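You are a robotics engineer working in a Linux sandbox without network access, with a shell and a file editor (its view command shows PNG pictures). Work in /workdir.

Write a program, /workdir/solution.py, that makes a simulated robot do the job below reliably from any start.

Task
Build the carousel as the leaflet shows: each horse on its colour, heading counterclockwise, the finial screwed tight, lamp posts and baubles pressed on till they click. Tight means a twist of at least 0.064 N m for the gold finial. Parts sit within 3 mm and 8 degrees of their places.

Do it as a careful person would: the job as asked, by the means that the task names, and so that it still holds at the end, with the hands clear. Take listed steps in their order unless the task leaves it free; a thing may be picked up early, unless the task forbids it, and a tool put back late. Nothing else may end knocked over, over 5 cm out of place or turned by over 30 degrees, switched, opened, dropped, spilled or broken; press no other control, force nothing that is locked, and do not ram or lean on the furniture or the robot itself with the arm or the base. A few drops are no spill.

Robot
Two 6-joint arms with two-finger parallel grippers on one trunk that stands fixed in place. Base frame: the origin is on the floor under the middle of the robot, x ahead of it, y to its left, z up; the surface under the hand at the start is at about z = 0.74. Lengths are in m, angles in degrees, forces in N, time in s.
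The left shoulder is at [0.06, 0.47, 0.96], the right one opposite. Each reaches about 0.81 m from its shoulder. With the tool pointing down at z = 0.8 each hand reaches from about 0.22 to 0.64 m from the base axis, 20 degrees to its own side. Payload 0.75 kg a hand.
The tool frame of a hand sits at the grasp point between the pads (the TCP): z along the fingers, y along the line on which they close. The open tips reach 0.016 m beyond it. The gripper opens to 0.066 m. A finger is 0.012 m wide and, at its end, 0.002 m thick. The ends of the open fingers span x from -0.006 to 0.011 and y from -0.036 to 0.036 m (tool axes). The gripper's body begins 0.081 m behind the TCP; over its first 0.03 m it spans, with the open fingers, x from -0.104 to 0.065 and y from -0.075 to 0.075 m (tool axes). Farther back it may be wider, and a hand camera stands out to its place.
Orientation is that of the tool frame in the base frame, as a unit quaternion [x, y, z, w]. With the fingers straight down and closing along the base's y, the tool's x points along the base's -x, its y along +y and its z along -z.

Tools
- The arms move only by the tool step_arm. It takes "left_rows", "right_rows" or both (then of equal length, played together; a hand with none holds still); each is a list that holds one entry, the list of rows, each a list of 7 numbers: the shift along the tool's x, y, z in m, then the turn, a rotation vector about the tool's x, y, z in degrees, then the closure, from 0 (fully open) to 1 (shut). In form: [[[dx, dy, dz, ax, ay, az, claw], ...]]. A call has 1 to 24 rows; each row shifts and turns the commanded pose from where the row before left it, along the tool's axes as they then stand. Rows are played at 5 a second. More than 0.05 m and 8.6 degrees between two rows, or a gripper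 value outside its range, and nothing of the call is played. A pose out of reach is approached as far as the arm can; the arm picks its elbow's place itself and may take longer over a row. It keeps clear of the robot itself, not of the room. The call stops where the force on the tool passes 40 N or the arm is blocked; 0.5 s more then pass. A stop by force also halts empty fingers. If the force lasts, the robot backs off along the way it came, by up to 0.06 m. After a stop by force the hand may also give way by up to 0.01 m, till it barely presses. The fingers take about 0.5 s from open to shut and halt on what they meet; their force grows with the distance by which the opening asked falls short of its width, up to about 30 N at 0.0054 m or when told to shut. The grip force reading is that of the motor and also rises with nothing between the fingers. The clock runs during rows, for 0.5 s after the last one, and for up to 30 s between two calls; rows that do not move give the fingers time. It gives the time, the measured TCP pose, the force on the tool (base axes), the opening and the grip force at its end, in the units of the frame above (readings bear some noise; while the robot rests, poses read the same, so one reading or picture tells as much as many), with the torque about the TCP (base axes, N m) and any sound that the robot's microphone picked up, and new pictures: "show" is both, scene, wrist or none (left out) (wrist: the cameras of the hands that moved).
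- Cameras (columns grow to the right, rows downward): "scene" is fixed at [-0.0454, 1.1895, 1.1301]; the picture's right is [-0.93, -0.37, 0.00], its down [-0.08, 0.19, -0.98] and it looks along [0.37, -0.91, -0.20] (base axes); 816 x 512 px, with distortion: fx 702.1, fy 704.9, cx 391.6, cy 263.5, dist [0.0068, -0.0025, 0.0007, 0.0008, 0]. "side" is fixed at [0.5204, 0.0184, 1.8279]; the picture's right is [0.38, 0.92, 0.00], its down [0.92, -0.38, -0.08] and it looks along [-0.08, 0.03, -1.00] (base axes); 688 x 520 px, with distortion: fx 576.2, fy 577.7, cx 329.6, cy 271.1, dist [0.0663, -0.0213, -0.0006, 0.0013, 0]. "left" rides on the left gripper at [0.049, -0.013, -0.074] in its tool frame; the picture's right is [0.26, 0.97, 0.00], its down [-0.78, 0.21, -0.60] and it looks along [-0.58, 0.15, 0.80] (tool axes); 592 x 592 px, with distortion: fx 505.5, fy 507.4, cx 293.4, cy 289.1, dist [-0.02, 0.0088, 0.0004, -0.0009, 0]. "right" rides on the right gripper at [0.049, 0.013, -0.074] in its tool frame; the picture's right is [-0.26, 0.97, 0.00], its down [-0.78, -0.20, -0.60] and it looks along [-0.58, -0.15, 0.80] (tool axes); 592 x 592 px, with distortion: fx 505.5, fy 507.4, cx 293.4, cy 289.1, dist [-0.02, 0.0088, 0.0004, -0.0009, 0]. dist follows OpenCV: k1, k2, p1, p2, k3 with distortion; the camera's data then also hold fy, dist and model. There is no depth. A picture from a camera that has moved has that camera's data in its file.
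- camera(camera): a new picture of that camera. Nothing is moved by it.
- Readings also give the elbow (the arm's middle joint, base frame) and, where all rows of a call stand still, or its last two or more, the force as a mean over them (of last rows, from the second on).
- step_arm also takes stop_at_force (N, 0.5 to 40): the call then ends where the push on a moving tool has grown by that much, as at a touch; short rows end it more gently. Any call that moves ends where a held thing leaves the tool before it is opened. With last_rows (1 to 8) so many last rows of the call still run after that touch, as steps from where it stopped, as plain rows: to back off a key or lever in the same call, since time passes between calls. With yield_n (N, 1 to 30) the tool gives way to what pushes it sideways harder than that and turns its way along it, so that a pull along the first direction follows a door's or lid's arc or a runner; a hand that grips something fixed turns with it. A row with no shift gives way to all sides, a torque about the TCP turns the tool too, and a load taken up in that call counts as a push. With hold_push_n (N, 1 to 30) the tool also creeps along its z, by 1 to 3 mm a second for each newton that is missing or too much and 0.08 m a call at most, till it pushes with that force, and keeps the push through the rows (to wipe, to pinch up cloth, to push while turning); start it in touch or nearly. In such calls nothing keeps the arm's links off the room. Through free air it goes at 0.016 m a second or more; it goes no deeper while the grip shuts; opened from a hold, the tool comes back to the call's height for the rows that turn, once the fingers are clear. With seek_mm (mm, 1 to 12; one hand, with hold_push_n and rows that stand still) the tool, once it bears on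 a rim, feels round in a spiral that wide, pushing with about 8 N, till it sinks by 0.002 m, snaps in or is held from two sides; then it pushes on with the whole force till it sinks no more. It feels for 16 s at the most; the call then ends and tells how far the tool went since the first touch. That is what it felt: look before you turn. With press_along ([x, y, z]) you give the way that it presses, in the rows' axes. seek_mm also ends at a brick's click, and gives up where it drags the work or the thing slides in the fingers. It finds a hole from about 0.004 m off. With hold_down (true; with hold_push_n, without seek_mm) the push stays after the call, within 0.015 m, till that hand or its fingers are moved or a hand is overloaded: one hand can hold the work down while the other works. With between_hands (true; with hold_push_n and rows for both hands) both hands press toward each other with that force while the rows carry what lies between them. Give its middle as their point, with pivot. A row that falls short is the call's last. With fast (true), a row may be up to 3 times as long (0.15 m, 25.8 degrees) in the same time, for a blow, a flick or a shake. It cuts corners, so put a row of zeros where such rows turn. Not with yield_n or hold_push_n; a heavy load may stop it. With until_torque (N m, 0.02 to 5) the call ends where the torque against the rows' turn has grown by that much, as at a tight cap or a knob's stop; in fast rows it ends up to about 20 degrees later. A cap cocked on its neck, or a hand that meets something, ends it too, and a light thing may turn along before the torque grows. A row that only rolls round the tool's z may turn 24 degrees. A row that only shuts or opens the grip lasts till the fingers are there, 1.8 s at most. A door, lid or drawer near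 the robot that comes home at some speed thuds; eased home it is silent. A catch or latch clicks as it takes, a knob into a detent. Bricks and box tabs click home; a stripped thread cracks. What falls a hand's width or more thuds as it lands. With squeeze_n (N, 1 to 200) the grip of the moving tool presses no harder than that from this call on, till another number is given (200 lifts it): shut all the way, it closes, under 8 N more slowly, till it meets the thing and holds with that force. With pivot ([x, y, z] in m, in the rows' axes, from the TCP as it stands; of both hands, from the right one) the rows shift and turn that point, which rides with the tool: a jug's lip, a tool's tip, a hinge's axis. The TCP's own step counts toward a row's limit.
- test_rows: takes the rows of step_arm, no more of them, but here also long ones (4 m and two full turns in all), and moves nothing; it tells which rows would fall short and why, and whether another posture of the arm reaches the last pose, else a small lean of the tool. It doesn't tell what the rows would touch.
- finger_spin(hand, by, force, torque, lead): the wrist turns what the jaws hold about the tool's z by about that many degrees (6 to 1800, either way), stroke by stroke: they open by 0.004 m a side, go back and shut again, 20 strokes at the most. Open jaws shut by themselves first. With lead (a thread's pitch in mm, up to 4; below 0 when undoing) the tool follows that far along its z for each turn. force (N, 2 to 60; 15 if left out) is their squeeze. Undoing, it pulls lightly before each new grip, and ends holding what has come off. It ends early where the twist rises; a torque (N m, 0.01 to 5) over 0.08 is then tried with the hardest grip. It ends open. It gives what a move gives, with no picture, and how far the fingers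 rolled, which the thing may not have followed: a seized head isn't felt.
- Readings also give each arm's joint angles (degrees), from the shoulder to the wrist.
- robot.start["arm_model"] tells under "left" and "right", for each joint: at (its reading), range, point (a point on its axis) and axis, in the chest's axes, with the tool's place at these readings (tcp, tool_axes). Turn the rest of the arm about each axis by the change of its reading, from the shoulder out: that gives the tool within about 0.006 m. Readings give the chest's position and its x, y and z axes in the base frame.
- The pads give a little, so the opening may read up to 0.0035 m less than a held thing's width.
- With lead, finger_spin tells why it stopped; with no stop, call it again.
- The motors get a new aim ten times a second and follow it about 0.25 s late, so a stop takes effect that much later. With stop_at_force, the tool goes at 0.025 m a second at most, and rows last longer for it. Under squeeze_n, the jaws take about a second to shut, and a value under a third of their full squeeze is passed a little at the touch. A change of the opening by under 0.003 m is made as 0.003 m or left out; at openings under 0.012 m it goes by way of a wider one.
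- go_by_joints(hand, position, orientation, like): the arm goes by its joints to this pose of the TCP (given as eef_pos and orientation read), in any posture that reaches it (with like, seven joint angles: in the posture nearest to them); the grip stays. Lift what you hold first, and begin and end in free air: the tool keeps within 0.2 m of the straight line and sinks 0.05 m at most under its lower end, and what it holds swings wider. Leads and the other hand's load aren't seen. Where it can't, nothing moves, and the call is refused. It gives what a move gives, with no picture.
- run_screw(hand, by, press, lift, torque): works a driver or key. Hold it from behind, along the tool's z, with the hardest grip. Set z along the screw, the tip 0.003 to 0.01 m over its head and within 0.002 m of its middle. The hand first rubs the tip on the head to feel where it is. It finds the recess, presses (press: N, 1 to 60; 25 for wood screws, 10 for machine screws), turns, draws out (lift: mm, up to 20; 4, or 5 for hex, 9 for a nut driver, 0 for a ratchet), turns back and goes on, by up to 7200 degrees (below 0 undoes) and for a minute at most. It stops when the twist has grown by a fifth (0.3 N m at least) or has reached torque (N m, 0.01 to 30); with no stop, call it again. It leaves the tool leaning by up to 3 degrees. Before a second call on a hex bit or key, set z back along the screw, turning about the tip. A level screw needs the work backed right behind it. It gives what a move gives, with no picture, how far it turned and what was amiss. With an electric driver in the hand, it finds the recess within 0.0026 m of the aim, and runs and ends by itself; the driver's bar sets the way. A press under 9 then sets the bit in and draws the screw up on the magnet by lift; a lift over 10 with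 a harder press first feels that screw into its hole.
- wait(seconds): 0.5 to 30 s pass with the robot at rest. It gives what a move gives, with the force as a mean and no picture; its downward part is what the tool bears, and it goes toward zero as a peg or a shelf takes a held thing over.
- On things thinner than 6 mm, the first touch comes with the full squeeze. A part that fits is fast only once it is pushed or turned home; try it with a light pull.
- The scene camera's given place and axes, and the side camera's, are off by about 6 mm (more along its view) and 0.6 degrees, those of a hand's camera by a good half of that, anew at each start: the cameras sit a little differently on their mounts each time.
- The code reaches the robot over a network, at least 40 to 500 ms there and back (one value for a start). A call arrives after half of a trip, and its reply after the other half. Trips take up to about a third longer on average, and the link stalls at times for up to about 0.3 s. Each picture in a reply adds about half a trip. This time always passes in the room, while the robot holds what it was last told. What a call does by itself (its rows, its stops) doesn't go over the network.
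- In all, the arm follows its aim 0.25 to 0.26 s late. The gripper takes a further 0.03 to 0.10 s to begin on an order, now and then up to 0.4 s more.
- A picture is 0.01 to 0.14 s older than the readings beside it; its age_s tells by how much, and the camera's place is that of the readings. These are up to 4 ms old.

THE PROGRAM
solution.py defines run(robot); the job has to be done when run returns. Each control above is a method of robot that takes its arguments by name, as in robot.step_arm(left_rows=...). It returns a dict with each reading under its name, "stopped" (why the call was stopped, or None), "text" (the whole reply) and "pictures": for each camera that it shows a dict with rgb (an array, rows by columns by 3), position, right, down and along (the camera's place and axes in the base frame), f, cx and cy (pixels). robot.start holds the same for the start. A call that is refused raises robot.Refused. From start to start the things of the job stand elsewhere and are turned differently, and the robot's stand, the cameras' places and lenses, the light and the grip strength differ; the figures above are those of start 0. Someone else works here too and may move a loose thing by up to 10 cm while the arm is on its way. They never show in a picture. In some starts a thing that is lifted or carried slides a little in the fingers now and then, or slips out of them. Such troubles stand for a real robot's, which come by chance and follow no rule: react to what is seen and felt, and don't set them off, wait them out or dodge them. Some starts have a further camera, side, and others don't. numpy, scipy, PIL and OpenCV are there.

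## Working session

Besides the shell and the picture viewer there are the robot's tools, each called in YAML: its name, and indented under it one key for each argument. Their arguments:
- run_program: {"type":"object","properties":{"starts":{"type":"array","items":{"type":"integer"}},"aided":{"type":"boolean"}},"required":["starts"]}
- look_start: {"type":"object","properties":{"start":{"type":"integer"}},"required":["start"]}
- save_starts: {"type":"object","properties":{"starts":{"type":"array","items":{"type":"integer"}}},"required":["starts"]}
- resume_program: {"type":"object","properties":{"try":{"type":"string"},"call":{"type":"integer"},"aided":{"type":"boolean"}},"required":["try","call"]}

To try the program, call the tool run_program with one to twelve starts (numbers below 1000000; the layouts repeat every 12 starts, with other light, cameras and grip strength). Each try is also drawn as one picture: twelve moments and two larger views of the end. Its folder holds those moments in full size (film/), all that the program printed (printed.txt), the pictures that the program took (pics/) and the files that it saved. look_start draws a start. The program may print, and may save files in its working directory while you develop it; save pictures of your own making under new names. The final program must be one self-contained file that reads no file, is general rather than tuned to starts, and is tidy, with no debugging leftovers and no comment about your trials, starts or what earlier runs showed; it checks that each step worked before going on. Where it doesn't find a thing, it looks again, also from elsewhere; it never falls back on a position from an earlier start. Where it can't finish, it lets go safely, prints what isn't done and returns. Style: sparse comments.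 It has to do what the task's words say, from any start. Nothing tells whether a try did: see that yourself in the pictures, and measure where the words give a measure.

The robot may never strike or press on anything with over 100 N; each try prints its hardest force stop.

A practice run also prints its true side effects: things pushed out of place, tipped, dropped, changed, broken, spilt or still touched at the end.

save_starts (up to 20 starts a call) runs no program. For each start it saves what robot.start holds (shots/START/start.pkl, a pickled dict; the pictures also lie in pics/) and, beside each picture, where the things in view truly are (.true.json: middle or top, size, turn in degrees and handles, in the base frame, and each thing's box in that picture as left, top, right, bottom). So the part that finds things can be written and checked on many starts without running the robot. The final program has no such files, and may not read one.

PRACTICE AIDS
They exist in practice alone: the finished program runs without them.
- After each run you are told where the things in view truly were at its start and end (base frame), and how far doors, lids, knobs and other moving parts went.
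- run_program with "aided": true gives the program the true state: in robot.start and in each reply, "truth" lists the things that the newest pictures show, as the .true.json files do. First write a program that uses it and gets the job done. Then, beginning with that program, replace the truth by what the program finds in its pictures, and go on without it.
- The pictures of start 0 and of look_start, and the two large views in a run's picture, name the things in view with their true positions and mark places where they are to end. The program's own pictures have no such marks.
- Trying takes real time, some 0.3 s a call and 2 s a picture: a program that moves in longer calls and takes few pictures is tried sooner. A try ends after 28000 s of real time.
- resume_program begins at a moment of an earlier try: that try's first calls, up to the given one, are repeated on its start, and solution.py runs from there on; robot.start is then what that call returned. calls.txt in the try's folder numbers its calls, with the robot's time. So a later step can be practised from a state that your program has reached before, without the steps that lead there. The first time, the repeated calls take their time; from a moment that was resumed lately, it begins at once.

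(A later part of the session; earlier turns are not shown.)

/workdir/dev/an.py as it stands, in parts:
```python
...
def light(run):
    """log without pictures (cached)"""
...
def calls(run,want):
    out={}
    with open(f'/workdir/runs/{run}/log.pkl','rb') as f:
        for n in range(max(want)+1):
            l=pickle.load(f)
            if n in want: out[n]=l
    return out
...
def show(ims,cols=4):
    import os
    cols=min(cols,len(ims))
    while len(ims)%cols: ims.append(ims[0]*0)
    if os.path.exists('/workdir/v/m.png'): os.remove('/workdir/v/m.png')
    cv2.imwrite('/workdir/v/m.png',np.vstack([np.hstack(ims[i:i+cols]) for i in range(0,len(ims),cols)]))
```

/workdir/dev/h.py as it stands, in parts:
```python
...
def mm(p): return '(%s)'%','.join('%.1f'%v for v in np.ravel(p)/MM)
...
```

```bash
cd /workdir && cat src/40_arm.py
```

```text
# ---------------------------------------------------------------- arms

UPPER_ARM, FOREARM, HAND = np.array([0.06, 0, 0.3]), 0.3, 0.1997
STRAIGHT_ELBOW = np.arctan2(UPPER_ARM[0], UPPER_ARM[2])
JOINT_LOW = np.array([-175, -104, 2, -175, -105, -175]) * DEG
JOINT_HIGH = np.array([175, 73, 178, 175, 126, 175]) * DEG
FULL_OPENING, PAD_END, PAD_HALF = 66 * MM, np.array([2.5, 0, 16]) * MM, 6 * MM
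FRICTION = np.array([0.26, 0.85, 0.42, 0.15, 0.18, 0.3]) * DEG
COMPLIANCE = np.array([0.38, 0.29, 0.25, 0.5, 0.34, 1.75]) * DEG
JITTER = np.array([0.08, 0.2, 0.25, 0.3, 0.25, 0.3]) * DEG
RUNWAY, RUNWAY_TILTS = 9 * MM, combos(*[(-2, -1, 0, 1, 2)] * 3).T * DEG
SHOULDER, JOINT_WEIGHTS = np.eye(6)[1], np.array([1, 1, 0.8, 0.35, 0.35, 0.2])
PARKED = np.array([0, -17, 110, 0, 85, 0]) * DEG
WORKPLACE = shift(0.52, 0, 0.79)
# Spread of the joint zeros, of the camera on its bracket and of the shoulder's place beside the deck.
ERROR_SPREAD = np.r_[[2.5 * DEG] * 6, [3.5 * MM] * 3, [0.4 * DEG] * 3, 0.05, 0.05, 0.012, 0.7 * DEG, 0.7 * DEG, 3 * DEG]
READING_SPREAD = np.r_[[0.15 * MM] * 3, [0.045 * DEG] * 3]


def links(q):
    """Frames of the upper arm, the forearm and the tool, seen from the shoulder."""
    q = np.moveaxis(q, -1, 0)
    upper = turn(Z, q[0]) @ turn(Y, q[1])
    fore = upper @ shift(*UPPER_ARM) @ turn(Y, q[2])
    return upper, fore, fore @ shift(z=FOREARM) @ turn(Z, q[3]) @ turn(Y, q[4]) @ turn(Z, q[5]) @ shift(z=HAND)


def angles(tool, near=None):
    """The joint angles of tool poses seen from the shoulder, with the wrist posture nearest to `near`."""
    wrist = tool[..., :3, 3] - HAND * tool[..., :3, 2]
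    span, upper = norm(wrist, axis=-1), norm(UPPER_ARM)
    waist = np.arctan2(wrist[..., 1], wrist[..., 0])
    slope = np.arccos(wrist[..., 2] / span)
    lift = slope - np.arccos(np.clip((upper ** 2 + span ** 2 - FOREARM ** 2) / (2 * upper * span), -1, 1))
    droop = slope + np.arccos(np.clip((FOREARM ** 2 + span ** 2 - upper ** 2) / (2 * FOREARM * span), -1, 1))
    lift = lift - np.arctan2(UPPER_ARM[0], UPPER_ARM[2])
    rest = turn(Y, -droop) @ turn(Z, -waist) @ tool
    q = np.stack([waist, lift, droop - lift, np.arctan2(rest[..., 1, 2], rest[..., 0, 2]),
                  np.arccos(np.clip(rest[..., 2, 2], -1, 1)), np.arctan2(rest[..., 2, 1], -rest[..., 2, 0])], -1)
    flipped = wrap(q * (1, 1, 1, 1, -1, 1) + (0, 0, 0, np.pi, 0, np.pi))
    if near is None:
        flip = np.abs(q[..., 3]) > 110 * DEG
    else:
        flip = np.abs(wrap(flipped - near)).sum(-1) < np.abs(wrap(q - near)).sum(-1)
    return np.where(flip[..., None], flipped, q)


def sag(q):
    """How far the soft joints hang beyond their command under the arm's own weight."""
    _, fore, tool = links(q)
    hand = 0.1 * tool[..., :3, 2] - 0.03 * tool[..., :3, 0]
    outward = np.stack([np.cos(q[..., 0]), np.sin(q[..., 0]), 0 * q[..., 0]], -1)
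    elbow, forearm, reach = ((v * outward).sum(-1) for v in (fore[..., :3, 3], FOREARM * fore[..., :3, 2], hand))
    moment = np.cross(hand, (0, 0, -1))
    pitch = (fore @ turn(Z, q[..., 3]))[..., :3, 1]
    return DEG * np.stack([0 * elbow, 3.8 * elbow + 1.5 * forearm + 0.5 * reach, 1.9 * forearm + 1.5 * reach,
                           4 * (moment * fore[..., :3, 2]).sum(-1), 2.5 * (moment * pitch).sum(-1),
                           5 * (moment * tool[..., :3, 2]).sum(-1)], -1)


def jacobian(q, point):
    """Shift and turn of a point on the tool (in tool axes) per radian of each joint."""
    poses = links(q + 1e-6 * np.eye(7, 6, -1))[2] @ shift(*point)
    return np.array([gap(poses[0], pose) for pose in poses[1:]]).T / 1e-6


def joint_room(q):
    return np.minimum(q - JOINT_LOW, JOINT_HIGH - q).min(-1)


def strain(q):
    """A cost for awkward postures, infinite where the arm cannot work."""
    room, bend, pitch = joint_room(q) / DEG, q[..., 2] / DEG, np.abs(q[..., 4]) / DEG
    cost = sum(most * np.clip((soft - value) / (soft - hard), 0, None) ** 2 + np.where(value < hard, np.inf, 0)
               for value, hard, soft, most in ((room, 5, 14, 1), (bend, 29, 52, 1.5), (pitch, 13, 40, 3)))
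    return cost + np.where(np.abs(q[..., 0]) > 100 * DEG, np.inf, 0)


class Arm:
    """One arm: its calibration against the deck and its moves. Joint angles q are as read."""

    def __init__(self, robot, side):
        self.robot, self.side = robot, side
        sign = 1 if side == "right" else -1
        self.signs = np.array([sign, 1, 1, sign, 1, sign])
        self.shoulder = shift(*np.add(robot.start["chest position"], robot.start["arm_model"][side]["point"][1]))
        self.whites, self.mishaps, self.clicked = [], [], False
        self.note(robot.start)
        self.aim, self.bias, self.claw = self.q - sag(self.q), np.zeros(6), 0.0
        self.command = links(self.aim)[2]
        self.bracket = inv(self.shoulder @ links(self.q)[2]) @ View(robot.start["pictures"][side]).read
        self.stand = inv(WORKPLACE) @ self.shoulder
        self.errors, self.sightings = np.zeros(18), []
        self.part = self.hold = self.run = None

    def note(self, reply):
        def read(name):
            return np.array(reply[f"{self.side}_{name}"], float)

        tool = frame(Rotation.from_quat(read("orientation")).as_matrix(), read("eef_pos"))
        joints = np.delete(read("joint angles"), 2) * DEG * self.signs
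        self.q, self.locked = angles(inv(self.shoulder) @ tool, joints), joints[2] < STRAIGHT_ELBOW
        self.wrench, self.opening = np.r_[read("contact_force"), read("moment")], float(read("opening"))
        self.reply = reply
        self.clicked |= "snap" in str(reply.get("heard"))

    @property
    def base(self):
        return self.stand @ twist(self.errors[12:])

    @property
    def mount(self):
        return self.bracket @ twist(self.errors[6:12])

    def tool(self, q=None):
        return self.base @ links((self.q if q is None else q) + self.errors[:6])[2]

    def held(self):
        return self.tool() @ self.hold

    def joints(self, tool, near=None):
        return angles(inv(self.base) @ tool, near) - self.errors[:6]

    def cost(self, q):
        """A cost for awkward postures and for those near one that has failed."""
        return strain(q + self.errors[:6]) + sum(3 * bell((q - bad) * JOINT_WEIGHTS, 8 * DEG) for bad in self.mishaps)

    def cameras(self, q, errors):
        return self.stand @ twist(errors[12:]) @ links(q + errors[:6])[2] @ self.bracket @ twist(errors[6:12])

    def calibrate(self, q, camera, firmness):
        """Takes in one more measured camera pose and fits the arm's errors to all of them."""
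        spread = inv(firmness) + np.diag(READING_SPREAD ** 2)
        self.sightings.append((q, camera, np.linalg.cholesky(inv(spread)).T))
        qs, cameras, weights = (np.array(v) for v in zip(*self.sightings))

        def misses(errors):
            return (weights @ gap(cameras, self.cameras(qs, errors))[..., None])[..., 0]

        trust = np.ones(len(qs))
        for _ in range(5):
            now = misses(self.errors)
            slopes = np.stack([misses(self.errors + step) - now for step in 1e-5 * np.diag(ERROR_SPREAD)], -1) / 1e-5
            slopes, now = (slopes * trust[:, None, None]).reshape(-1, 18), (now * trust[:, None]).ravel()
            self.errors = self.errors - ERROR_SPREAD * np.linalg.solve(
                slopes.T @ slopes + np.eye(18), slopes.T @ now + self.errors / ERROR_SPREAD)
            trust = 1 / np.sqrt(1 + (misses(self.errors) ** 2).sum(1) / 40)
        return norm(misses(self.errors)[-1])

    def send(self, aim):
        """Commands a posture, to be reached by the joints; False if the robot refuses."""
        tool = self.shoulder @ links(aim)[2]
        try:
            self.note(self.robot.go_by_joints(hand=self.side, position=tool[:3, 3].tolist(),
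                                              orientation=Rotation.from_matrix(tool[:3, :3]).as_quat().tolist(),
                                              like=np.insert(aim * self.signs / DEG, 2, 0).tolist()))
        except self.robot.Refused:
            return False
        self.aim, self.command, self.bias = aim, links(aim)[2], np.zeros(6)
        return True

    def swing(self, q):
        """Goes by the joints, straight to this posture; False if the robot refuses."""
        sent = self.send(q - sag(q) + FRICTION * np.clip((q - self.q) / FRICTION, -1, 1))
        if sent:
            self.take_stock()
        return sent

    def unlock(self):
        """Frees an elbow that has gone past straight: high up, with the wrist folded to its stop, it has to bend."""
        high = np.r_[self.q[0], min(self.q[1], 20 * DEG), self.q[2:]]
        folded = [np.r_[high[:2], bend * DEG, 0, JOINT_HIGH[4], high[5]] for bend in (12, 25, 50)]
        for aim in (*np.linspace(self.q, high, 3)[1:], *np.linspace(high, folded[0], 4)[1:-1], *folded):
            self.send(aim)

    def take_stock(self):
        """Raises Trouble if the last move lost the part, was stopped or locked the elbow."""
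        stop, part = self.reply["stopped"], self.part
        if stop:
            self.aim, self.command = self.q, links(self.q)[2]
        if part and (self.opening < MM or "left the tool" in str(stop)):
            part.pose, part.state, self.part = self.held(), MISSING, None
            raise Trouble(f"the {part.kind.name} slipped out of the hand")
        if stop:
            self.mishaps.append(self.q)
            raise Trouble(f"the {self.side} arm was stopped")
        if self.locked:
            self.mishaps.append(self.aim)
            self.unlock()
            raise Trouble(f"the {self.side} elbow went past straight")

    def play(self, aims, opening=None, **options):
        """Plays these commanded postures, one a row."""
        if opening is not None:
            self.claw = float(np.clip(1 - opening / FULL_OPENING, 0, 1))
        path = [self.aim]
        for aim in aims:
            if np.abs(aim - path[-1]).max() > 60 * DEG:
                raise Trouble(f"the {self.side} arm cannot follow that path")
            for pieces in itertools.count(1):
                postures = np.linspace(path[-1], aim, pieces + 1)
                steps = gap(links(postures[:-1])[2], links(postures[1:])[2])
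                if (norm(steps.reshape(-1, 2, 3), axis=2) < (0.045, 8.3 * DEG)).all():
                    break
            path += list(postures[1:])
        for first in range(1, len(path), 24):
            rows = []
            for self.aim in path[first:first + 24]:
                step = untwist(inv(self.command) @ links(self.aim)[2])
                shifted, turned = step[:3].round(4), (step[3:] / DEG).round(2)
                self.command = self.command @ twist(np.r_[shifted, turned * DEG])
                rows.append([*shifted.tolist(), *turned.tolist(), self.claw])
            self.note(self.robot.step_arm(**{f"{self.side}_rows": [rows]}, **options))
            cut_short = re.search(r"out of reach.*?row (\d+)", self.reply["text"])
            if cut_short:
                self.aim = np.mean(path[:first + int(cut_short[1])][-2:], 0)
                self.command = links(self.aim)[2]
                self.mishaps.append(self.q)
            self.take_stock()
            if cut_short:
                break

    def rest(self, rows=1, opening=None, **options):
        self.play([self.aim] * rows, opening, **options)

    def course(self, tools, pace):
        """Commands that take the tool straight through these poses, allowing for sag and friction."""
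        aims, start, q = [], self.tool(), self.q
        drag = np.clip((self.aim - self.bias - q + sag(q)) / FRICTION, -1, 1)
        for tool in tools:
            step = gap(start, tool)
            count = int(max(norm(step[:3]) / pace, norm(step[3:]) / (7.7 * DEG))) + 1
            for share in np.arange(1, count + 1) / count:
                before, q = q, self.joints(nudged(start, step * share), q)
                drag = np.clip(drag + (q - before) / (0.06 * DEG), -1, 1)
                aims.append(q - sag(q) + FRICTION * drag + self.bias)
            start = tool
        return aims

    def glide(self, *tools, pace=0.02, **options):
        self.play(self.course(tools, pace), **options)

    def slacken(self, **options):
        """Takes all push off the tool."""
        self.play([self.q - sag(self.q)], **options)

    def motions(self, point):
        """How a point of the tool moves per radian of each joint."""
        return self.base[:3, :3] @ jacobian(self.q + self.errors[:6], point)[:3]

    def give(self, force, point):
        """The change of command that makes a point of the tool push with this force."""
        return COMPLIANCE * (force @ self.motions(point))

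    def land(self, tool, **options):
        """Rises and comes down on this pose with every joint sliding, so that friction acts alike each time."""
        q, drag = self.joints(tool, self.q), FRICTION * np.sign(self.run)
        here, there = self.q - sag(self.q) - drag, q - sag(q) + self.bias
        top = there - drag - 2 * self.run
        end = there + drag
        self.play([here, here - self.run / 2, top, top, end - 1.5 * self.run, end - self.run, end, end], **options)

    def confirm(self, tool, slack):
        """Raises Trouble unless the fingertips have got this near to a pose."""
        if norm(apply(self.tool() - tool, [PAD_END])) > slack:
            self.mishaps.append(self.joints(tool, self.q))
            raise Trouble(f"the {self.side} hand falls short")

    def poise(self, tool, point, tolerance, tries=4):
        """Lands on a pose in free air till a point of the tool is near enough, learning how far the joints fall short."""
        q, place = self.joints(tool, self.q), tool @ shift(*point)
        tops = [nudged(place, np.r_[0, 0, RUNWAY, tilt]) for tilt in RUNWAY_TILTS]
        runs = q - self.joints(np.array(tops) @ shift(*-point), q)
        merits = (np.abs(runs) / JITTER).min(1) - np.abs(runs).max(1) // (8 * DEG)
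        self.run = runs[(merits + np.minimum(joint_room(q - 2 * runs) / DEG - 3, 0)).argmax()]
        for attempt in range(tries):
            self.land(tool)
            self.confirm(tool, 13 * MM)
            self.bias = self.bias + (q - self.q) / (1.2 + attempt)
            if norm(apply(self.tool(), [point])[0] - place[:3, 3]) < tolerance:
                break

    def lift(self, height, pace=0.02):
        """Goes straight up, drawing in where the arm would be stretched too far, or else by the shoulder alone."""
        tool = raised(self.tool(), height)
        inward = unit(np.r_[(self.base - tool)[:2, 3], 0])
        tools = shift(*np.outer(inward, np.arange(0, height, 3 * MM))) @ tool
        aims = self.course([tools[np.argmax(self.joints(tools, self.q)[:, 2] + self.errors[2] > 22 * DEG)]], pace)
        if np.abs(np.diff([self.aim, *aims], axis=0)).max() > 30 * DEG or joint_room(aims[-1]) < 0:
            aims = [self.aim - SHOULDER * (2 * height + 2 * FRICTION)]
        self.play(aims)

    def locate(self, view):
        """Gives a view of this arm its camera's pose and the fingers that stand in it."""
        tool = self.tool(view.q)
        view.pose = tool @ self.mount
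        view.screens = [(FINGER, tool @ shift(y=view.opening / 2)), (FINGER_MATE, tool @ shift(y=-view.opening / 2))]

    def look(self):
        self.rest(show="wrist")
        view = View(self.reply["pictures"][self.side])
        view.arm, view.q, view.opening = self, self.q, self.opening
        self.locate(view)
        white = view.white_point()
        if white is not None and self.part is None:
            self.whites.append(white)
        view.classify(np.median(self.whites or [(4.9, 4.85, 4.8)], 0))
        return view
```

```bash
cd /workdir && grep -n "" runs/043_start205/out.txt | awk -F: '1' | grep -E "^[0-9]+: ?(77[5-9]|78[0-9]|79[0-9]|80[0-2]) " | cut -c1-230 | head -60; head -3 runs/043_start205/out.txt | cut -c1-200; cat dev/h.py | head -120
```

```text
1344:775 t1464 line_up/n3 l op22.4 g31 F[ 1. -2.  2.] part [ -0.6   1.  144.5] tilt [-0.3  0. ]
1345:776 t1466 open_wide/n3 r op66.0 g0 F[0. 1. 0.] tool [-189.3 -370.6  262. ]
1346:777 t1468 send/n3 r op66.0 g0 F[-9. -5. -0.] tool [-13.6 -53.5 157.4]
1347:778 t1469 look/n3 r op66.0 g0 F[-11.  -4.  -1.] tool [-13.1 -53.1 157.5]
1348:779 t1471 send/n3 r op66.0 g0 F[-0. -0. -5.] tool [-12.5 -77.2 200.4]
1349:780 t1475 send/n3 r op66.0 g0 F[-10.  -3.  -1.] tool [ 51.3 -42.9 196.4]
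1350:781 t1476 look/n3 r op66.0 g0 F[-6. -1. -1.] tool [ 51.7 -42.9 196.4]
1357:782 t1479 land/n3 l op22.4 g31 F[-3.  7.  0.] part [ -0.1  -0.  138.3] tilt [0.1 0.1]
1358:783 t1481 land/n3 l op22.4 g31 F[-2.  3.  1.] part [ -0.1  -0.5 137.8] tilt [-0.1 -0.2]
1359:784 t1484 land/n3 l op22.4 g31 F[-7. 12.  0.] part [ -0.7   0.6 134.5] tilt [-0.1 -0.1]
1360:785 t1486 land/n3 l op22.4 g31 F[-7. 12.  4.] part [  1.1  -1.9 141. ] tilt [-0.6  0.6]
1362:786 t1487 line_up/n3 l op22.4 g31 F[ 0.  1. -5.] part [ -1.3  -0.7 141.4] tilt [ 0.3 -0.3]
1363:787 t1488 send/n3 r op66.0 g0 F[3. 0. 0.] tool [ 52.4 -42.7 196.3]
1364:788 t1489 look/n3 r op66.0 g0 F[ 3.  1. -1.] tool [ 52.4 -42.7 196.3]
1365:789 t1490 send/n3 r op66.0 g0 F[-1. -0. -4.] tool [ 53.4 -75.9 231.9]
1366:790 t1494 send/n3 r op66.0 g0 F[-2. -0.  2.] tool [-17.4 -78.6 177.9]
1367:791 t1495 look/n3 r op66.0 g0 F[-5. -1.  1.] tool [-18.3 -78.9 177.4]
1374:792 t1496 lift/n3 l op22.4 g31 F[ 2. -0. -6.] part [ -2.3  -1.  154.2] tilt [ 0.7 -0.9]
1375:793 t1497 lift/n3 r op66.0 g0 F[-1. -0. -4.] tool [-19.2 -79.3 195.2]
1378:794 t1500 send/n3 r op66.0 g0 F[6. 0. 4.] tool [-188.4 -370.   262.1]
1379:795 t1501 send/n3 l op22.4 g30 F[ 1. -2. -5.] part [-13.4  13.1 326.8] tilt [-6.6 10.3]
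1382:798 t1504 send/n3 l op22.4 g31 F[  6. -10.   1.] part [-32.2  32.6 214. ] tilt [17.7 35.3]
1383:799 t1505 send/n3 l op22.4 g31 F[  8. -11.  -1.] part [-60.8  70.2 128. ] tilt [ 2.2 53.7]
1384:800 t1507 send/n3 l op22.1 g31 F[ 8. -9.  4.] part [-148.9  180.7    5.7] tilt [-47.7   2. ]
1385:801 t1510 land/n3 l op22.1 g31 F[ 2. -4.  4.] part [-150.2  179.4    4.5] tilt [-47.9   3. ] STOP stopped in row 8 (left hand): the force on the tool passed its limit at 40 N (the readings are from after the stop); the comman
1390:802 t1511 lift/n3 l op22.1 g31 F[-0. -0. -6.] part [-148.1  176.2   31.9] tilt [-48.3   3.8] {'stops so far': '1, the hardest at 40 N'}
  1 t2 send/n3 r op66.0 g0 F[6. 1. 3.] tool [-183.7 -469.3  261.5]
  2 t4 send/n3 l op66.0 g0 F[-10.   9.  -2.] tool [-27.7 -17.9 195.9]
  3 t5 look/n3 l op66.0 g0 F[-8.  7. -2.] tool [-27.5 -18.3 196.2]
"""full dev runs with traces (out.txt: every call; ev.txt: events) and checkpoints ck_<time>.pkl"""
from x import *
import lib, traceback, resource, io
SHARED={f'k{i}':k for i,k in enumerate(SEARCH_ORDER)}; SHARED.update({f's{i}':k.shape for i,k in enumerate(SEARCH_ORDER)})
class Stop(BaseException): pass
class P(pickle.Pickler):
    def persistent_id(s,o):
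        if isinstance(o,Log): return 'robot'
        if isinstance(o,(Kind,Shape)): return next((n for n,v in SHARED.items() if v is o),None)
        if isinstance(o,dict) and 'time_s' in o: return 'reply'
def save_ck(b,tag):
    t=now(b)
    with open('ck_%06.1f.pkl'%t,'wb') as f: P(f).dump((b,RANDOM.bit_generator.state))
    return t
def load_ck(path,robot):
    class U(pickle.Unpickler):
        def persistent_load(s,n): return robot if n=='robot' else robot.start if n=='reply' else SHARED[n]
    b,st_=U(open(path,'rb')).load(); RANDOM.bit_generator.state=st_
    for a in b.arms: a.__dict__.setdefault('mishaps',[]); a.__dict__.setdefault('clicked',False); a.__dict__.setdefault("locked",False)
    for p in b.parts: p.__dict__.setdefault("moves",0)
    b.scenery=np.float32(np.maximum(b.scenery,b.platform())); return b
def now(b): return max(a.reply['time_s'] for a in b.arms)
def mm(p): return '(%s)'%','.join('%.1f'%v for v in np.ravel(p)/MM)
def short(k): return k.name.replace('lamp ','').replace(' column','').replace(' horse','H')
TRUE={}
NAME={k:n for n,k in KINDS.items()}
def tru(b,part,pose=None):
    """error of the believed pose against the latest truth"""
    pose=part.pose if pose is None else pose
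    if pose is None or b.O is None: return ''
    c=apply(pose,[mid(NAME[part.kind])])[0]; T=[t for t in TRUE.get('last',[]) if t['name']==NAME[part.kind]]
    if not T: return ' [no truth]'
    t=min(T,key=lambda t:norm(np.array(t['centre'])-b.O-c)); e=np.array(t['centre'])-b.O-c
    return ' [true-%s tilt%d yaw%d vs tilt%d yaw%d]'%(mm(e),t['tilt'],t['yaw'],np.arccos(np.clip(pose[2,2],-1,1))/DEG,np.arctan2(pose[1,0],pose[0,0])/DEG)
def instrument(b,cap,wall,until):
    EV=open('ev.txt','w',buffering=1); t0=time.time(); C=type(b); depth=[0]; b_troubles=[0]
    def ev(s): line='%4d t%.0f %s%s'%(b.robot.n,now(b),' '*depth[0],s); EV.write(line+'\n'); print('#',s)
    lib.ev=ev
    hook(b); note=Arm.note
    def n3(arm,reply):
        note(arm,reply)
        if reply.get('truth') and reply.get('pictures'): TRUE['last']=reply['truth']
        if reply.get('heard'): ev('HEARD %s'%reply['heard'])
        if 'out of reach' in reply['text']: ev('REACH %s %s'%(callers(),reply['text'].split('out of reach')[1][38:130].split('\n')[0]))
        if reply['stopped']: ev('STOPPED %s %s'%(callers(),reply['stopped']))
        if time.time()-t0>wall: raise Stop('wall time')
    Arm.note=n3
    def wrap_(name,before=None,after=None,cls=C):
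        f=getattr(cls,name)
        def g(s,*a,**k):
            if before: ev(name+' '+before(s,*a,**k)); depth[0]+=1
            try: r=f(s,*a,**k)
            finally: depth[0]-=bool(before)
            if after: ev(name+' -> '+after(r,s,*a,**k))
            return r
        setattr(cls,name,g)
    def stepping(s,kind,*a):
        if until is not None and s.done>=until: raise Stop('until')
        return '%d %s ck=%.1f cpu%.0f wall%.0f mem%d'%(s.done,short(kind),save_ck(s,'step'),time.process_time(),time.time()-t0,resource.getrusage(0).ru_maxrss/1024)
    def listing(s): return ' '.join('%s%s'%(short(p.kind),'?' if p.state==MISSING else '(%d,%d,t%d)'%(*p.middle[:2]/MM,np.arccos(np.clip(p.pose[2,2],-1,1))/DEG)) for p in s.parts if p.state in(LOOSE,MISSING))
    wrap_('step',stepping); wrap_('make_way',lambda s:'ck=%.1f'%save_ck(s,''))
    wrap_('map_bench',None,lambda r,s,v:'%d views cpu%.0f %s'%(len(v),time.process_time(),listing(s)))
    wrap_('find',lambda s:' '.join(short(p.kind) for p in s.those(MISSING)),None)
    wrap_('seek',None,lambda r,s,*a:'missing '+' '.join(short(p.kind) for p in s.those(MISSING)))
    wrap_('grasp',lambda s,arm,p,t,o:'%s %s %s %s op%.0f'%(short(p.kind),mm(p.middle),arm.side[0],desc(t),o/MM))
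    wrap_('sight',None,lambda r,s,p,v,*a:mm(p.middle)+tru(s,p))
    wrap_('feel_hold',None,lambda r,s,arm:'op%.1f'%(arm.opening/MM)+tru(s,arm.part,arm.held()))
    wrap_('line_up',None,lambda r,s,arm,seat:desc(arm.tool())+tru(s,arm.part,arm.held()))
    wrap_('peck',None,lambda r,s,arm,g,**k:'%s %s'%(r,mm((arm.held()-g)[:3,3])))
    wrap_('press',None,lambda r,s,arm,p,f,*a:'clicks+%d z-floor %.1f F%s xy%s'%(s.clicked(),(apply(arm.tool(),[p])[0,2]-f[2])/MM,np.round(arm.wrench[:3]),mm((apply(arm.tool(),[p])[0]-f)[:2])))
    wrap_('view_of',None,lambda r,s,p,*a:short(p.kind)+tru(s,p)*(p.kind is CANOPY))
    wrap_('true_up',lambda s,*a:'ck=%.1f'%save_ck(s,'')); wrap_('astride',lambda s,arm,t,*o:arm.side+' '+desc(t))
    wrap_('sink',None,lambda r,s,arm,g:'%s %s'%(r,mm((arm.held()-g)[:3,3])))
    wrap_('inspect',None,lambda r,s,p,seat:'%s %s'%(mm(r[:3]),np.round(r[3:]/DEG,1))+tru(s,p))
    wrap_('wind',lambda s,arm,f,h,t:'%s n%d %s'%(arm.side,len(t),desc(t[0])),lambda r,s,arm,f,h,t:'z%.1f'%(f.pose[2,3]/MM))
    def stroke(r,s,arm,t):
        w=sys._getframe(2).f_locals; return 'left%.1f M%.2f free%.2f op%.1f'%(w['left']/MM,r,np.percentile(w['free'] or [0],70),arm.opening/MM)
    wrap_('resistance',None,stroke)
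    wrap_('put_down',lambda s,arm,pose,*a:'%s tilt%d %s'%(mm(pose[:3,3]),np.arccos(np.clip(pose[2,2],-1,1))/DEG,a))
    for n in('rake','open_up','move_aside','pinch','examine'): wrap_(n,lambda s,p,*a:short(p.kind)+mm(p.middle))
    wrap_('set_aside',lambda s,arm:arm.side); wrap_('withdraw',lambda s:'')
    wrap_('calibrate',None,lambda r,s,arm,*a:'%s n%d err%s'%(arm.side,len(r),np.round(arm.errors[:6]/DEG,1)))
    init=Trouble.__init__
    def ti(s,*a):
        init(s,*a); names=[f.name for f in traceback.extract_stack() if '/src/' in f.filename]
        ev('TROUBLE %s @ %s'%(a[0],' '.join(names[-6:])))
    Trouble.__init__=ti
    rec=C.withdraw
    def rec2(s):
        b_troubles[0]+=1
        if b_troubles[0]>cap: raise Stop('too many troubles')
        return rec(s)
    C.withdraw=rec2
    return ev
def origin(robot):
    import os
    return np.array([.525,Y0.get(int(os.getcwd().split('start')[-1])%12,0),.79])
def go(robot,cap=8,wall=7000,until=None,ck=None,job=None):
    out=sys.stdout; sys.stdout=open('out.txt','w',buffering=1); log=Log(robot)
    if ck:
        b=load_ck('/workdir/runs/'+ck,log); b.survey=lambda:None
    else: b=Builder(log); b.O=origin(robot)
    ev=instrument(b,cap,wall,until); res='ok'
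    try:
        if job: job(b)
        elif ck:
            del b.survey
            if not b.done: b.persist(b.make_way)
            for step in STEPS[b.done:]: b.persist(b.step,*step); b.done+=1
        else: b.build()
        if not job: b.withdraw()
    except (Stop,Trouble) as e: res='END %s'%e
    except Exception: res='EXC '+traceback.format_exc()[-700:]
    ev(res+' cpu%.0f'%time.process_time()); print('done',b.done,'t%.0f'%now(b),res[-200:],file=out)
```

```bash
cd /workdir && grep -E "^ ?(72[5-9]|73[0-9]|74[0-9]|75[0-8]) " runs/043_start215/out.txt | cut -c1-150; cat dev/an.py; cat dev/pm.py; ls runs/043_start205/pics | tail -50 | head -30; ls runs/043_start215/pics | tail -50 | head -30
```

```text
725 t1319 send/n3 l op22.2 g33 F[-6.  5.  3.] part [141.5 225.3 110.7] tilt [-14.3  -7.9]
726 t1321 send/n3 l op22.2 g33 F[-12.  12.  -2.] part [ -3.8  -3.7 168.7] tilt [-0.3 -0.1]
727 t1322 line_up/n3 l op22.2 g33 F[-5.  4. -0.] part [  1.    0.6 143. ] tilt [-0.2  0.1]
728 t1324 send/n3 r op65.9 g0 F[-12.  -5.  -2.] tool [-22.1 -66.5 201.7]
729 t1325 look/n3 r op65.9 g0 F[-14.  -4.  -2.] tool [-21.9 -66.3 201.9]
730 t1328 send/n3 r op65.9 g0 F[12.  4. -0.] tool [ 52.3 -45.6 199.6]
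731 t1329 look/n3 r op65.9 g0 F[14.  6. -0.] tool [ 52.7 -45.6 199.8]
732 t1332 land/n3 l op22.2 g33 F[-12.  11.   0.] part [  0.3  -3.1 138.4] tilt [-0.2  0.2]
733 t1335 land/n3 l op22.2 g33 F[-13.  11.  -0.] part [  1.5   0.2 138.9] tilt [-0.2 -0.3]
734 t1337 land/n3 l op22.2 g33 F[-12.  10.  -0.] part [  0.4   1.2 138.1] tilt [-0.   0.1]
735 t1339 land/n3 l op22.2 g34 F[-11.  11.   0.] part [  0.8  -1.2 131.6] tilt [-0.   0.1]
736 t1340 look/n3 r op65.9 g0 F[16.  5.  1.] tool [ 52.7 -45.6 199.9]
737 t1342 line_up/n3 l op22.2 g33 F[ 3. -0. -5.] part [  1.9   1.2 142.2] tilt [-0.1 -0.9]
738 t1344 send/n3 r op65.9 g0 F[13.  5. -0.] tool [ 16.  -73.  203.2]
739 t1347 send/n3 r op65.9 g0 F[ 9.  4. -0.] tool [-27.7 -81.3 174.5]
740 t1348 look/n3 r op65.9 g0 F[9. 3. 0.] tool [-28.2 -81.2 174. ]
741 t1350 send/n3 r op65.9 g0 F[-15.  -5.  -3.] tool [ 51.7 -53.6 194.8]
742 t1351 look/n3 r op65.9 g0 F[-12.  -5.  -2.] tool [ 51.7 -53.6 194.8]
743 t1354 land/n3 l op22.2 g33 F[-11.  10.  -0.] part [ -0.8   1.6 137.4] tilt [-0.2 -0. ]
744 t1356 land/n3 l op22.2 g32 F[-11.  10.   2.] part [  3.3  -0.1 143.6] tilt [-0.2  0.5]
745 t1359 land/n3 l op22.2 g33 F[-11.  10.   0.] part [ -0.4   0.6 134.1] tilt [ 0.1 -0.1]
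746 t1361 land/n3 l op22.2 g33 F[-11.  10.   1.] part [  1.    0.  133.7] tilt [0.1 0.1]
747 t1362 line_up/n3 l op22.2 g33 F[-1.  0. -5.] part [  1.4   1.2 140.6] tilt [ 0.4 -0.7]
748 t1363 send/n3 r op65.9 g0 F[-5. -2. -2.] tool [ 52.8 -53.  196.5]
749 t1364 look/n3 r op65.9 g0 F[-5. -3. -1.] tool [ 52.8 -52.9 196.6]
750 t1366 send/n3 r op65.9 g0 F[9. 5. 2.] tool [-48.1 -91.5 223.7]
751 t1367 look/n3 r op65.9 g0 F[9. 6. 2.] tool [-48.1 -91.8 223.5]
752 t1369 lift/n3 l op22.2 g33 F[-1.  0. -6.] part [  1.3   1.4 156.3] tilt [ 0.9 -1. ]
753 t1370 lift/n3 r op65.9 g0 F[ 0. -0. -4.] tool [-49.8 -92.5 242.2]
754 t1372 send/n3 r op65.9 g0 F[5. 0. 2.] tool [-188.8 -369.4  261.8]
755 t1373 send/n3 l op22.2 g32 F[ 12. -14.  -0.] part [ -0.6   3.2 229.9] tilt [-2.8  3.2]
756 t1375 send/n3 l op27.0 g31 F[ 5. -9. 24.] part [-12.1 371.5  37.5] tilt [42.7  2.5]
757 t1377 land/n3 l op21.1 g34 F[ 7. -2.  3.] part [ -5.9 374.2  36.2] tilt [40.6  4.8] STOP stopped in row 9 (left hand): the force on the tool passe
758 t1378 lift/n3 l op21.1 g33 F[ 1. -0. -5.] part [ -4.7 373.3  68.6] tilt [40.   5.1] {'stops so far': '1, the hardest at 41 N'}
from h import *
import glob,re
class L0(Log):
    def __init__(s): s.start={}
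def light(run):
    """log without pictures (cached)"""
    f=f'/workdir/runs/{run}/light.pkl'
    import os
    if not os.path.exists(f):
        out=[]
        with open(f'/workdir/runs/{run}/log.pkl','rb') as g:
            while True:
                try: l=pickle.load(g)
                except Exception: break
                if l[2]: l[2]['pictures']={k:None for k in l[2].get('pictures') or {}}
                out.append(l)
        pickle.dump(out,open(f,'wb'))
    return pickle.load(open(f,'rb'))
def builder(run,t=0):
    f=[f for f in sorted(glob.glob(f'/workdir/runs/{run}/ck_*')) ]; g=[x for x in f if float(x.split('ck_')[1][:-4])<=t+.5] or f[:1]
    return load_ck(g[-1],L0())
def calls(run,want):
    out={}
    with open(f'/workdir/runs/{run}/log.pkl','rb') as f:
        for n in range(max(want)+1):
            l=pickle.load(f)
            if n in want: out[n]=l
    return out
def views(run,ns,b=None):
    C=calls(run,ns); b=b or builder(run,C[ns[0]][2]['time_s']); V=[]
    for n in ns:
        r=C[n][2]
        for a in b.arms: a.note(r)
        a=[a for a in b.arms if a.side in r['pictures']][0]; a.rest=lambda **k:None; v=a.look(); v.truth=[dict(t,c=np.array(t['centre'])-b.O) for t in r.get('truth') or []]; V.append(v)
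    return b,V
def show(ims,cols=4):
    import os
    cols=min(cols,len(ims))
    while len(ims)%cols: ims.append(ims[0]*0)
    if os.path.exists('/workdir/v/m.png'): os.remove('/workdir/v/m.png')
    cv2.imwrite('/workdir/v/m.png',np.vstack([np.hstack(ims[i:i+cols]) for i in range(0,len(ims),cols)]))
import sys,glob,cv2,numpy as np
run=sys.argv[1]; size=int(sys.argv[2]); cols=int(sys.argv[3]); ims=[]
for n in sys.argv[4].split(','):
    f=glob.glob(f'/workdir/runs/{run}/pics/{int(n):03d}_*.png')[0]; im=cv2.resize(cv2.imread(f),(size,size),interpolation=cv2.INTER_AREA)
    cv2.putText(im,f.split('/')[-1][:-4],(4,16),0,.5,(0,255,255),1); ims.append(im)
while len(ims)%cols: ims.append(0*ims[0])
cv2.imwrite('/workdir/dev/v/m.png',np.vstack([np.hstack(ims[i:i+cols]) for i in range(0,len(ims),cols)]))
833_left.json
833_left.png
839_right.json
839_right.png
842_right.json
842_right.png
850_right.json
850_right.png
853_right.json
853_right.png
875_left.json
875_left.png
878_left.json
878_left.png
882_left.json
882_left.png
885_left.json
885_left.png
889_left.json
889_left.png
892_left.json
892_left.png
897_left.json
897_left.png
900_left.json
900_left.png
904_left.json
904_left.png
907_left.json
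907_left.png
795_right.json
795_right.png
799_right.json
799_right.png
801_right.json
801_right.png
809_right.json
809_right.png
811_right.json
811_right.png
831_left.json
831_left.png
834_left.json
834_left.png
838_left.json
838_left.png
841_left.json
841_left.png
845_left.json
845_left.png
848_left.json
848_left.png
853_left.json
853_left.png
856_left.json
856_left.png
860_left.json
860_left.png
863_left.json
863_left.png
```

```bash
cd /workdir && rm -f dev/v/m.png && python3 - <<'E'
import glob,cv2,numpy as np
ims=[]
for run,ns in (('043_start205',[778,781,788,791]),('043_start215',[731,736,740,742,749,751])):
    for n in ns:
        f=glob.glob(f'runs/{run}/pics/{n:03d}_*.png')[0]; im=cv2.resize(cv2.imread(f),(330,330),interpolation=cv2.INTER_AREA)
        cv2.putText(im,run[-3:]+' '+f.split('/')[-1][:-4],(4,16),0,.5,(0,255,255),1); ims.append(im)
cv2.imwrite('dev/v/m.png',np.vstack([np.hstack(ims[i:i+5]) for i in range(0,10,5)]))
E
```

```text
Traceback (most recent call last):
  File "<stdin>", line 5, in <module>
IndexError: list index out of range
```

View /workdir/dev/v/m.png

```text
The path /workdir/dev/v/m.png does not exist. Please provide a valid path.
```

```bash
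cd /workdir && ls runs/043_start205/pics | grep png | awk -F_ '$1>760 && $1<815' | tr '\n' ' '; echo; ls runs/043_start215/pics | grep png | awk -F_ '$1>720 && $1<775' | tr '\n' ' '; grep -c . runs/043_start205/calls.txt; sed -n 770,795p runs/043_start205/calls.txt | cut -c1-100
```

```text
761_left.png 765_left.png 768_left.png 770_left.png 773_left.png 775_left.png 777_left.png 780_left.png 785_right.png 791_right.png 796_left.png 798_left.png 803_left.png 
721_left.png 725_left.png 732_left.png 740_right.png 743_right.png 748_right.png 759_right.png 762_right.png 764_right.png 768_right.png 773_left.png 867
770 1474.7 s go_by_joints
771 1475.7 s step_arm
772 1478.7 s step_arm
773 1481.1 s step_arm
774 1483.5 s step_arm
775 1485.8 s step_arm
776 1486.8 s step_arm
777 1488.0 s go_by_joints
778 1488.9 s step_arm
779 1490.3 s go_by_joints
780 1493.8 s go_by_joints
781 1494.8 s step_arm
782 1496.3 s step_arm
783 1497.2 s step_arm
784 1499.7 s go_by_joints
785 1501.3 s go_by_joints
786 1503.5 s go_by_joints
787 1505.1 s go_by_joints
788 1507.4 s go_by_joints
789 1509.7 s step_arm
790 1510.6 s step_arm
791 1514.2 s go_by_joints
792 1516.5 s step_arm
793 1518.9 s step_arm
794 1519.9 s step_arm
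795 1521.4 s step_arm
```

```bash
cd /workdir/dev && cat > t150.py <<'E'
import os; os.environ['SRC']='src_bak20'
from an import *
ims=[]
for run,ns in (('043_start205',[778,781,788,791]),('043_start215',[731,736,740,742,749,751])):
    C=calls(run,ns)
    for n in ns:
        r=C[n][2]; p=list(r['pictures'].values())[0]
        im=cv2.resize(np.ascontiguousarray(p['rgb'][...,::-1]),(330,330),interpolation=cv2.INTER_AREA)
        cv2.putText(im,run[-3:]+' %d'%n,(4,16),0,.5,(0,255,255),1); ims.append(im)
        O=np.array([.525,-.1,.79])
        print(run[-3:],n,[(t['name'][:10],mm(np.array(t['centre'])-O),round(t['tilt']),round(t['yaw'])) for t in r['truth'] if any(k in t['name'] for k in('finial','canopy','upper','lower'))])
show(ims,5)
E
python3 t150.py
```

```text
205 778 [('lower colu', '(0.0,0.0,15.0)', 0, -90), ('upper colu', '(-1.0,-1.0,82.0)', 0, -180), ('striped ca', '(-1.0,-1.0,103.0)', 0, 3), ('gold finia', '(0.0,0.0,161.0)', 0, 151)]
205 781 [('lower colu', '(0.0,0.0,15.0)', 0, -90), ('upper colu', '(-1.0,-1.0,82.0)', 0, -180), ('striped ca', '(-1.0,-1.0,103.0)', 0, 3), ('gold finia', '(0.0,0.0,161.0)', 0, 151)]
205 788 [('lower colu', '(-1.0,0.0,15.0)', 2, -90), ('upper colu', '(-1.0,-2.0,92.0)', 1, -180), ('striped ca', '(-1.0,-2.0,113.0)', 1, 4), ('gold finia', '(-1.0,-1.0,160.0)', 1, 151)]
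205 791 [('lower colu', '(0.0,0.0,15.0)', 0, -90), ('upper colu', '(-1.0,-2.0,92.0)', 1, -180), ('striped ca', '(-1.0,-2.0,113.0)', 1, 4), ('gold finia', '(-1.0,-1.0,159.0)', 1, 151)]
215 731 [('lower colu', '(1.0,0.0,15.0)', 0, 91), ('upper colu', '(1.0,0.0,82.0)', 0, 91), ('striped ca', '(0.0,-1.0,103.0)', 0, -178), ('gold finia', '(1.0,1.0,158.0)', 0, 77)]
215 736 [('lower colu', '(1.0,0.0,15.0)', 0, 90), ('upper colu', '(1.0,0.0,82.0)', 1, 90), ('striped ca', '(1.0,0.0,103.0)', 1, -178), ('gold finia', '(1.0,-1.0,151.0)', 1, 77)]
215 740 [('lower colu', '(1.0,0.0,15.0)', 0, 90), ('upper colu', '(1.0,0.0,82.0)', 0, 90), ('striped ca', '(1.0,1.0,103.0)', 0, -178), ('gold finia', '(1.0,0.0,163.0)', 1, 77)]
215 742 [('lower colu', '(1.0,0.0,15.0)', 0, 90), ('upper colu', '(1.0,0.0,82.0)', 0, 90), ('striped ca', '(1.0,1.0,103.0)', 0, -178), ('gold finia', '(1.0,0.0,165.0)', 1, 77)]
215 749 [('lower colu', '(2.0,2.0,16.0)', 4, 89), ('upper colu', '(2.0,3.0,89.0)', 1, 89), ('striped ca', '(2.0,3.0,110.0)', 1, -179), ('gold finia', '(2.0,1.0,157.0)', 1, 76)]
215 751 [('lower colu', '(2.0,2.0,16.0)', 4, 90), ('upper colu', '(2.0,3.0,89.0)', 1, 89), ('striped ca', '(2.0,3.0,110.0)', 1, -179), ('gold finia', '(2.0,1.0,157.0)', 1, 76)]
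```

View /workdir/v/m.png

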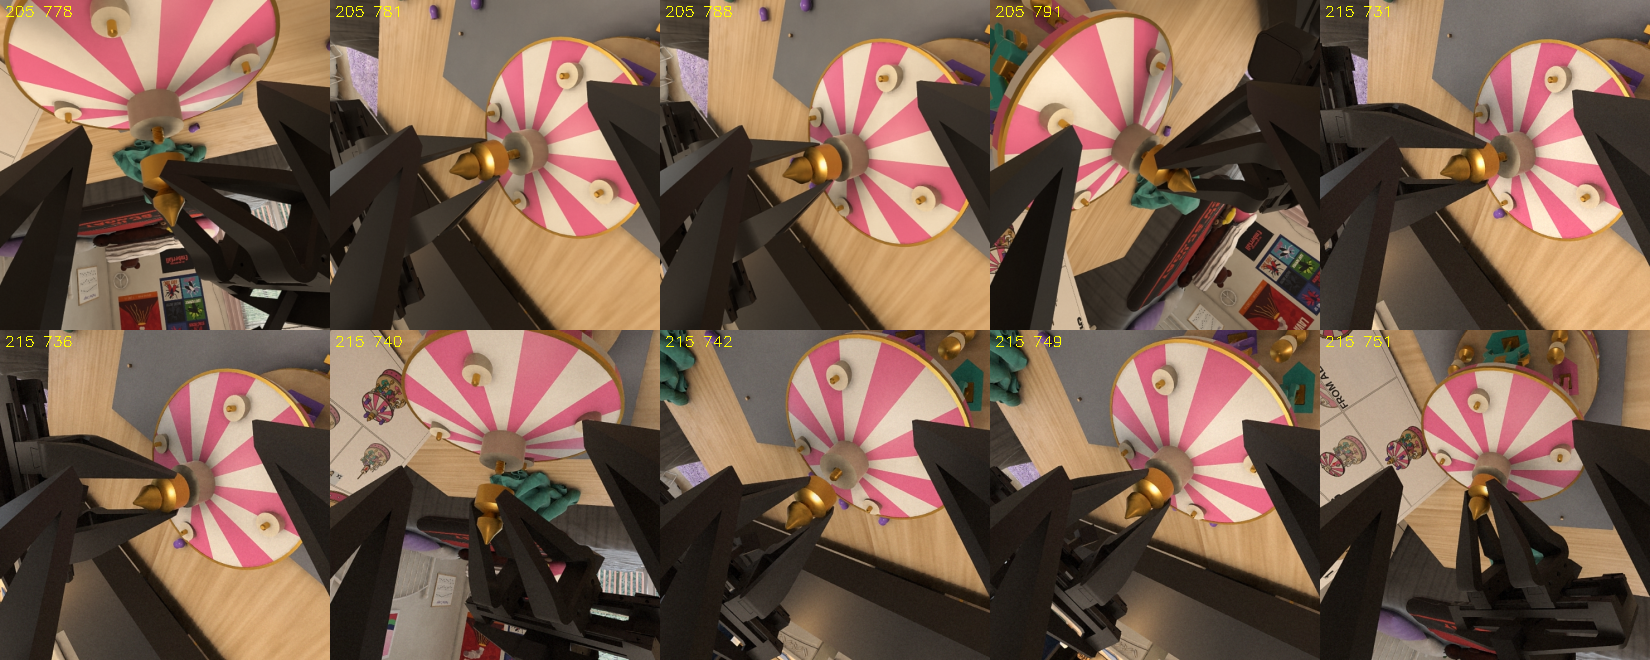

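```bash
cd /workdir/dev && cat > t151.py <<'E'
import os; os.environ['SRC']='src_bak20'
from an import *
for run,ns in (('043_start205',[775,782,783,784,785,786]),('043_start215',[727,732,733,734,735,743,744,745,746])):
    L=light(run)
    for n in ns:
        r=L[n][2]; print(run[-3:],n,r['left_joint angles'],r['left_eef_pos'], 'reach' in r['text'], round(r['time_s']-L[n-1][2]['time_s'],2))
        if n in(784,785,744,745): print(np.array(L[n][1]['left_rows'][0]))
E
python3 t151.py; cd ..; for r in 038 039 040 043; do for d in runs/${r}_start*; do [ -f $d/ev.txt ] && echo "$d $(awk '/step 11 finial/{f=1} /step 12/{f=0} f' $d/ev.txt | grep -E 'grasp finial|peck|line_up ->' | sed -E 's/.*grasp finial \([^)]*\) (.) .*/G\1/; s/.*line_up -> az (\S+) lean (\S+).*/L\1,\2/; s/.*peck -> (.)\S* \(\S+,\S+,(\S+)\)/P\1\2/' | tr '\n' ' ')"; done; done
```

```text
205 775 [55.8, 50.8, 0.0, 46.8, -30.6, 31.4, -141.7] [0.511, -0.0997, 0.9524] False 1.3
205 782 [55.8, 51.1, 0.0, 47.2, -31.3, 30.5, -140.3] [0.5113, -0.1006, 0.9477] False 3.0
205 783 [55.8, 51.4, 0.0, 46.8, -31.1, 30.8, -141.0] [0.5113, -0.1011, 0.9472] False 2.4
205 784 [55.8, 51.1, 0.0, 47.9, -31.9, 29.9, -140.1] [0.5106, -0.1, 0.9439] False 2.4
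[[ 0.01 -0.01 -0.01  0.06  1.1  -0.23  1.  ]
 [ 0.   -0.   -0.   -1.27  0.57 -0.07  1.  ]
 [ 0.01 -0.   -0.01 -3.61  2.05 -0.39  1.  ]
 [ 0.    0.   -0.   -0.    0.   -0.    1.  ]
 [-0.02  0.01  0.01  1.1  -1.86  0.23  1.  ]
 [-0.    0.    0.    1.17 -0.7   0.13  1.  ]
 [-0.01  0.    0.01  2.51 -1.17  0.17  1.  ]
 [ 0.    0.   -0.    0.   -0.    0.    1.  ]]
205 785 [55.7, 51.2, 0.0, 47.1, -31.5, 29.6, -140.6] [0.5122, -0.1022, 0.9503] False 2.3
[[ 0.01 -0.01 -0.01  0.01  1.12 -0.21  1.  ]
 [ 0.   -0.   -0.   -1.27  0.57 -0.08  1.  ]
 [ 0.01  0.   -0.01 -3.55  1.95 -0.4   1.  ]
 [-0.   -0.    0.    0.   -0.    0.    1.  ]
 [-0.02  0.01  0.01  1.11 -1.86  0.24  1.  ]
 [-0.    0.    0.    1.17 -0.68  0.14  1.  ]
 [-0.01  0.    0.01  2.52 -1.15  0.19  1.  ]
 [-0.    0.    0.   -0.    0.    0.    1.  ]]
205 786 [55.8, 51.2, 0.0, 46.3, -29.8, 31.4, -142.3] [0.5103, -0.1013, 0.9509] False 1.0
215 727 [46.3, 53.0, 0.0, 41.5, 25.1, 34.9, -33.0] [0.5291, -0.091, 0.9534] False 1.1
215 732 [46.6, 54.1, 0.0, 39.7, 24.0, 35.9, -31.6] [0.5282, -0.0946, 0.951] False 3.1
215 733 [46.3, 53.8, 0.0, 40.0, 24.0, 36.3, -32.1] [0.5293, -0.0915, 0.9515] False 2.3
215 734 [46.3, 53.1, 0.0, 41.5, 24.7, 35.2, -32.5] [0.5284, -0.0903, 0.9507] False 2.3
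215 735 [46.5, 53.8, 0.0, 41.4, 24.5, 34.5, -32.1] [0.5288, -0.0927, 0.9442] False 2.3
215 743 [46.6, 51.9, 0.0, 45.3, 24.9, 31.5, -33.4] [0.5279, -0.089, 0.946] False 3.3
215 744 [46.3, 52.8, 0.0, 42.6, 25.1, 32.9, -33.3] [0.5319, -0.0906, 0.9522] False 2.3
[[-0.01 -0.01 -0.01 -0.15 -1.1   0.27  1.  ]
 [-0.    0.   -0.   -1.29 -0.78 -0.09  1.  ]
 [-0.01  0.   -0.01 -3.26 -2.63 -0.33  1.  ]
 [-0.   -0.   -0.    0.    0.   -0.    1.  ]
 [ 0.02  0.01  0.01  1.07  2.09 -0.05  1.  ]
 [ 0.    0.    0.    1.18  0.88  0.03  1.  ]
 [ 0.01 -0.    0.01  2.57  1.57  0.17  1.  ]
 [ 0.   -0.    0.    0.   -0.   -0.    1.  ]]
215 745 [46.5, 52.5, 0.0, 44.5, 25.5, 31.9, -33.8] [0.5284, -0.0901, 0.9428] False 2.3
[[-0.02 -0.   -0.01 -0.06 -1.63  0.25  1.  ]
 [-0.    0.   -0.   -1.3  -0.76 -0.12  1.  ]
 [-0.   -0.   -0.01 -3.48 -1.92 -0.13  1.  ]
 [-0.   -0.    0.   -0.    0.    0.    1.  ]
 [ 0.02  0.01  0.01  1.06  2.1  -0.06  1.  ]
 [ 0.    0.    0.    1.17  0.88  0.03  1.  ]
 [ 0.01 -0.    0.01  2.57  1.57  0.16  1.  ]
 [ 0.    0.   -0.    0.    0.   -0.    1.  ]]
215 746 [46.5, 53.0, 0.0, 43.9, 25.4, 31.9, -33.6] [0.5298, -0.0906, 0.9424] False 2.5
runs/038_start156 Gl L-106,74 PT-1.8 
runs/038_start157 Gl L-23,62 PT0.2 
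runs/038_start158 Gl Gl L-52,16 PT0.0 
runs/038_start159 Gl L-19,75 PT-0.5 
runs/038_start160 Gl L-58,31 PT0.5 
runs/038_start161 Gl Gl L-94,74 PT0.3 
runs/038_start162 Gl L-88,55 PT-1.7 
runs/038_start163 Gl L-107,74 PT-0.0 
runs/038_start164 Gl L-61,40 PT-0.8 
runs/038_start165 Gl Gl Gl Gl Gl L-87,50 PT0.7 
runs/038_start166 Gl L-79,74 PT-0.1 
runs/038_start167 Gl L-39,53 PT-0.2 
runs/039_start168 Gl L-109,80 PT-0.4 
runs/039_start169 Gl L-34,53 PT-0.9 
runs/039_start170 Gl L-2,42 PT0.2 
runs/039_start171 Gl L-20,75 PT-0.3 
runs/039_start172 Gl L-32,32 PT-0.2 
runs/039_start173 Gl L-96,74 PT-1.4 
runs/039_start174 Gl L-86,53 PT-0.1 
runs/039_start175 Gl L-108,74 PT0.1 
runs/039_start176 Gl L-66,40 PT-0.2 
runs/039_start177 Gl Gr Gr L0,61 PT-0.3 
runs/039_start178 Gl L-67,54 PT-0.3 
runs/039_start179 Gl L-39,54 PT-0.4 
runs/043_start204 Gl L-108,83 PT-0.9 
runs/043_start205 Gl L-36,54 PF9.7 
runs/043_start206 
runs/043_start207 Gl L-81,75 PT-0.2 
runs/043_start208 
runs/043_start209 Gl Gl L-97,74 PT-0.2 
runs/043_start210 Gl L-85,54 PT-0.8 
runs/043_start211 Gl L-103,74 PT-0.9 
runs/043_start212 Gl L-63,40 PT-0.6 
runs/043_start213 Gl Gl Gl Gr L-2,61 PT0.1 
runs/043_start214 Gl Gr Gr L22,16 PT-0.2 
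runs/043_start215 Gl L-62,54 PT-0.4 L-62,52 PF1.8 
```

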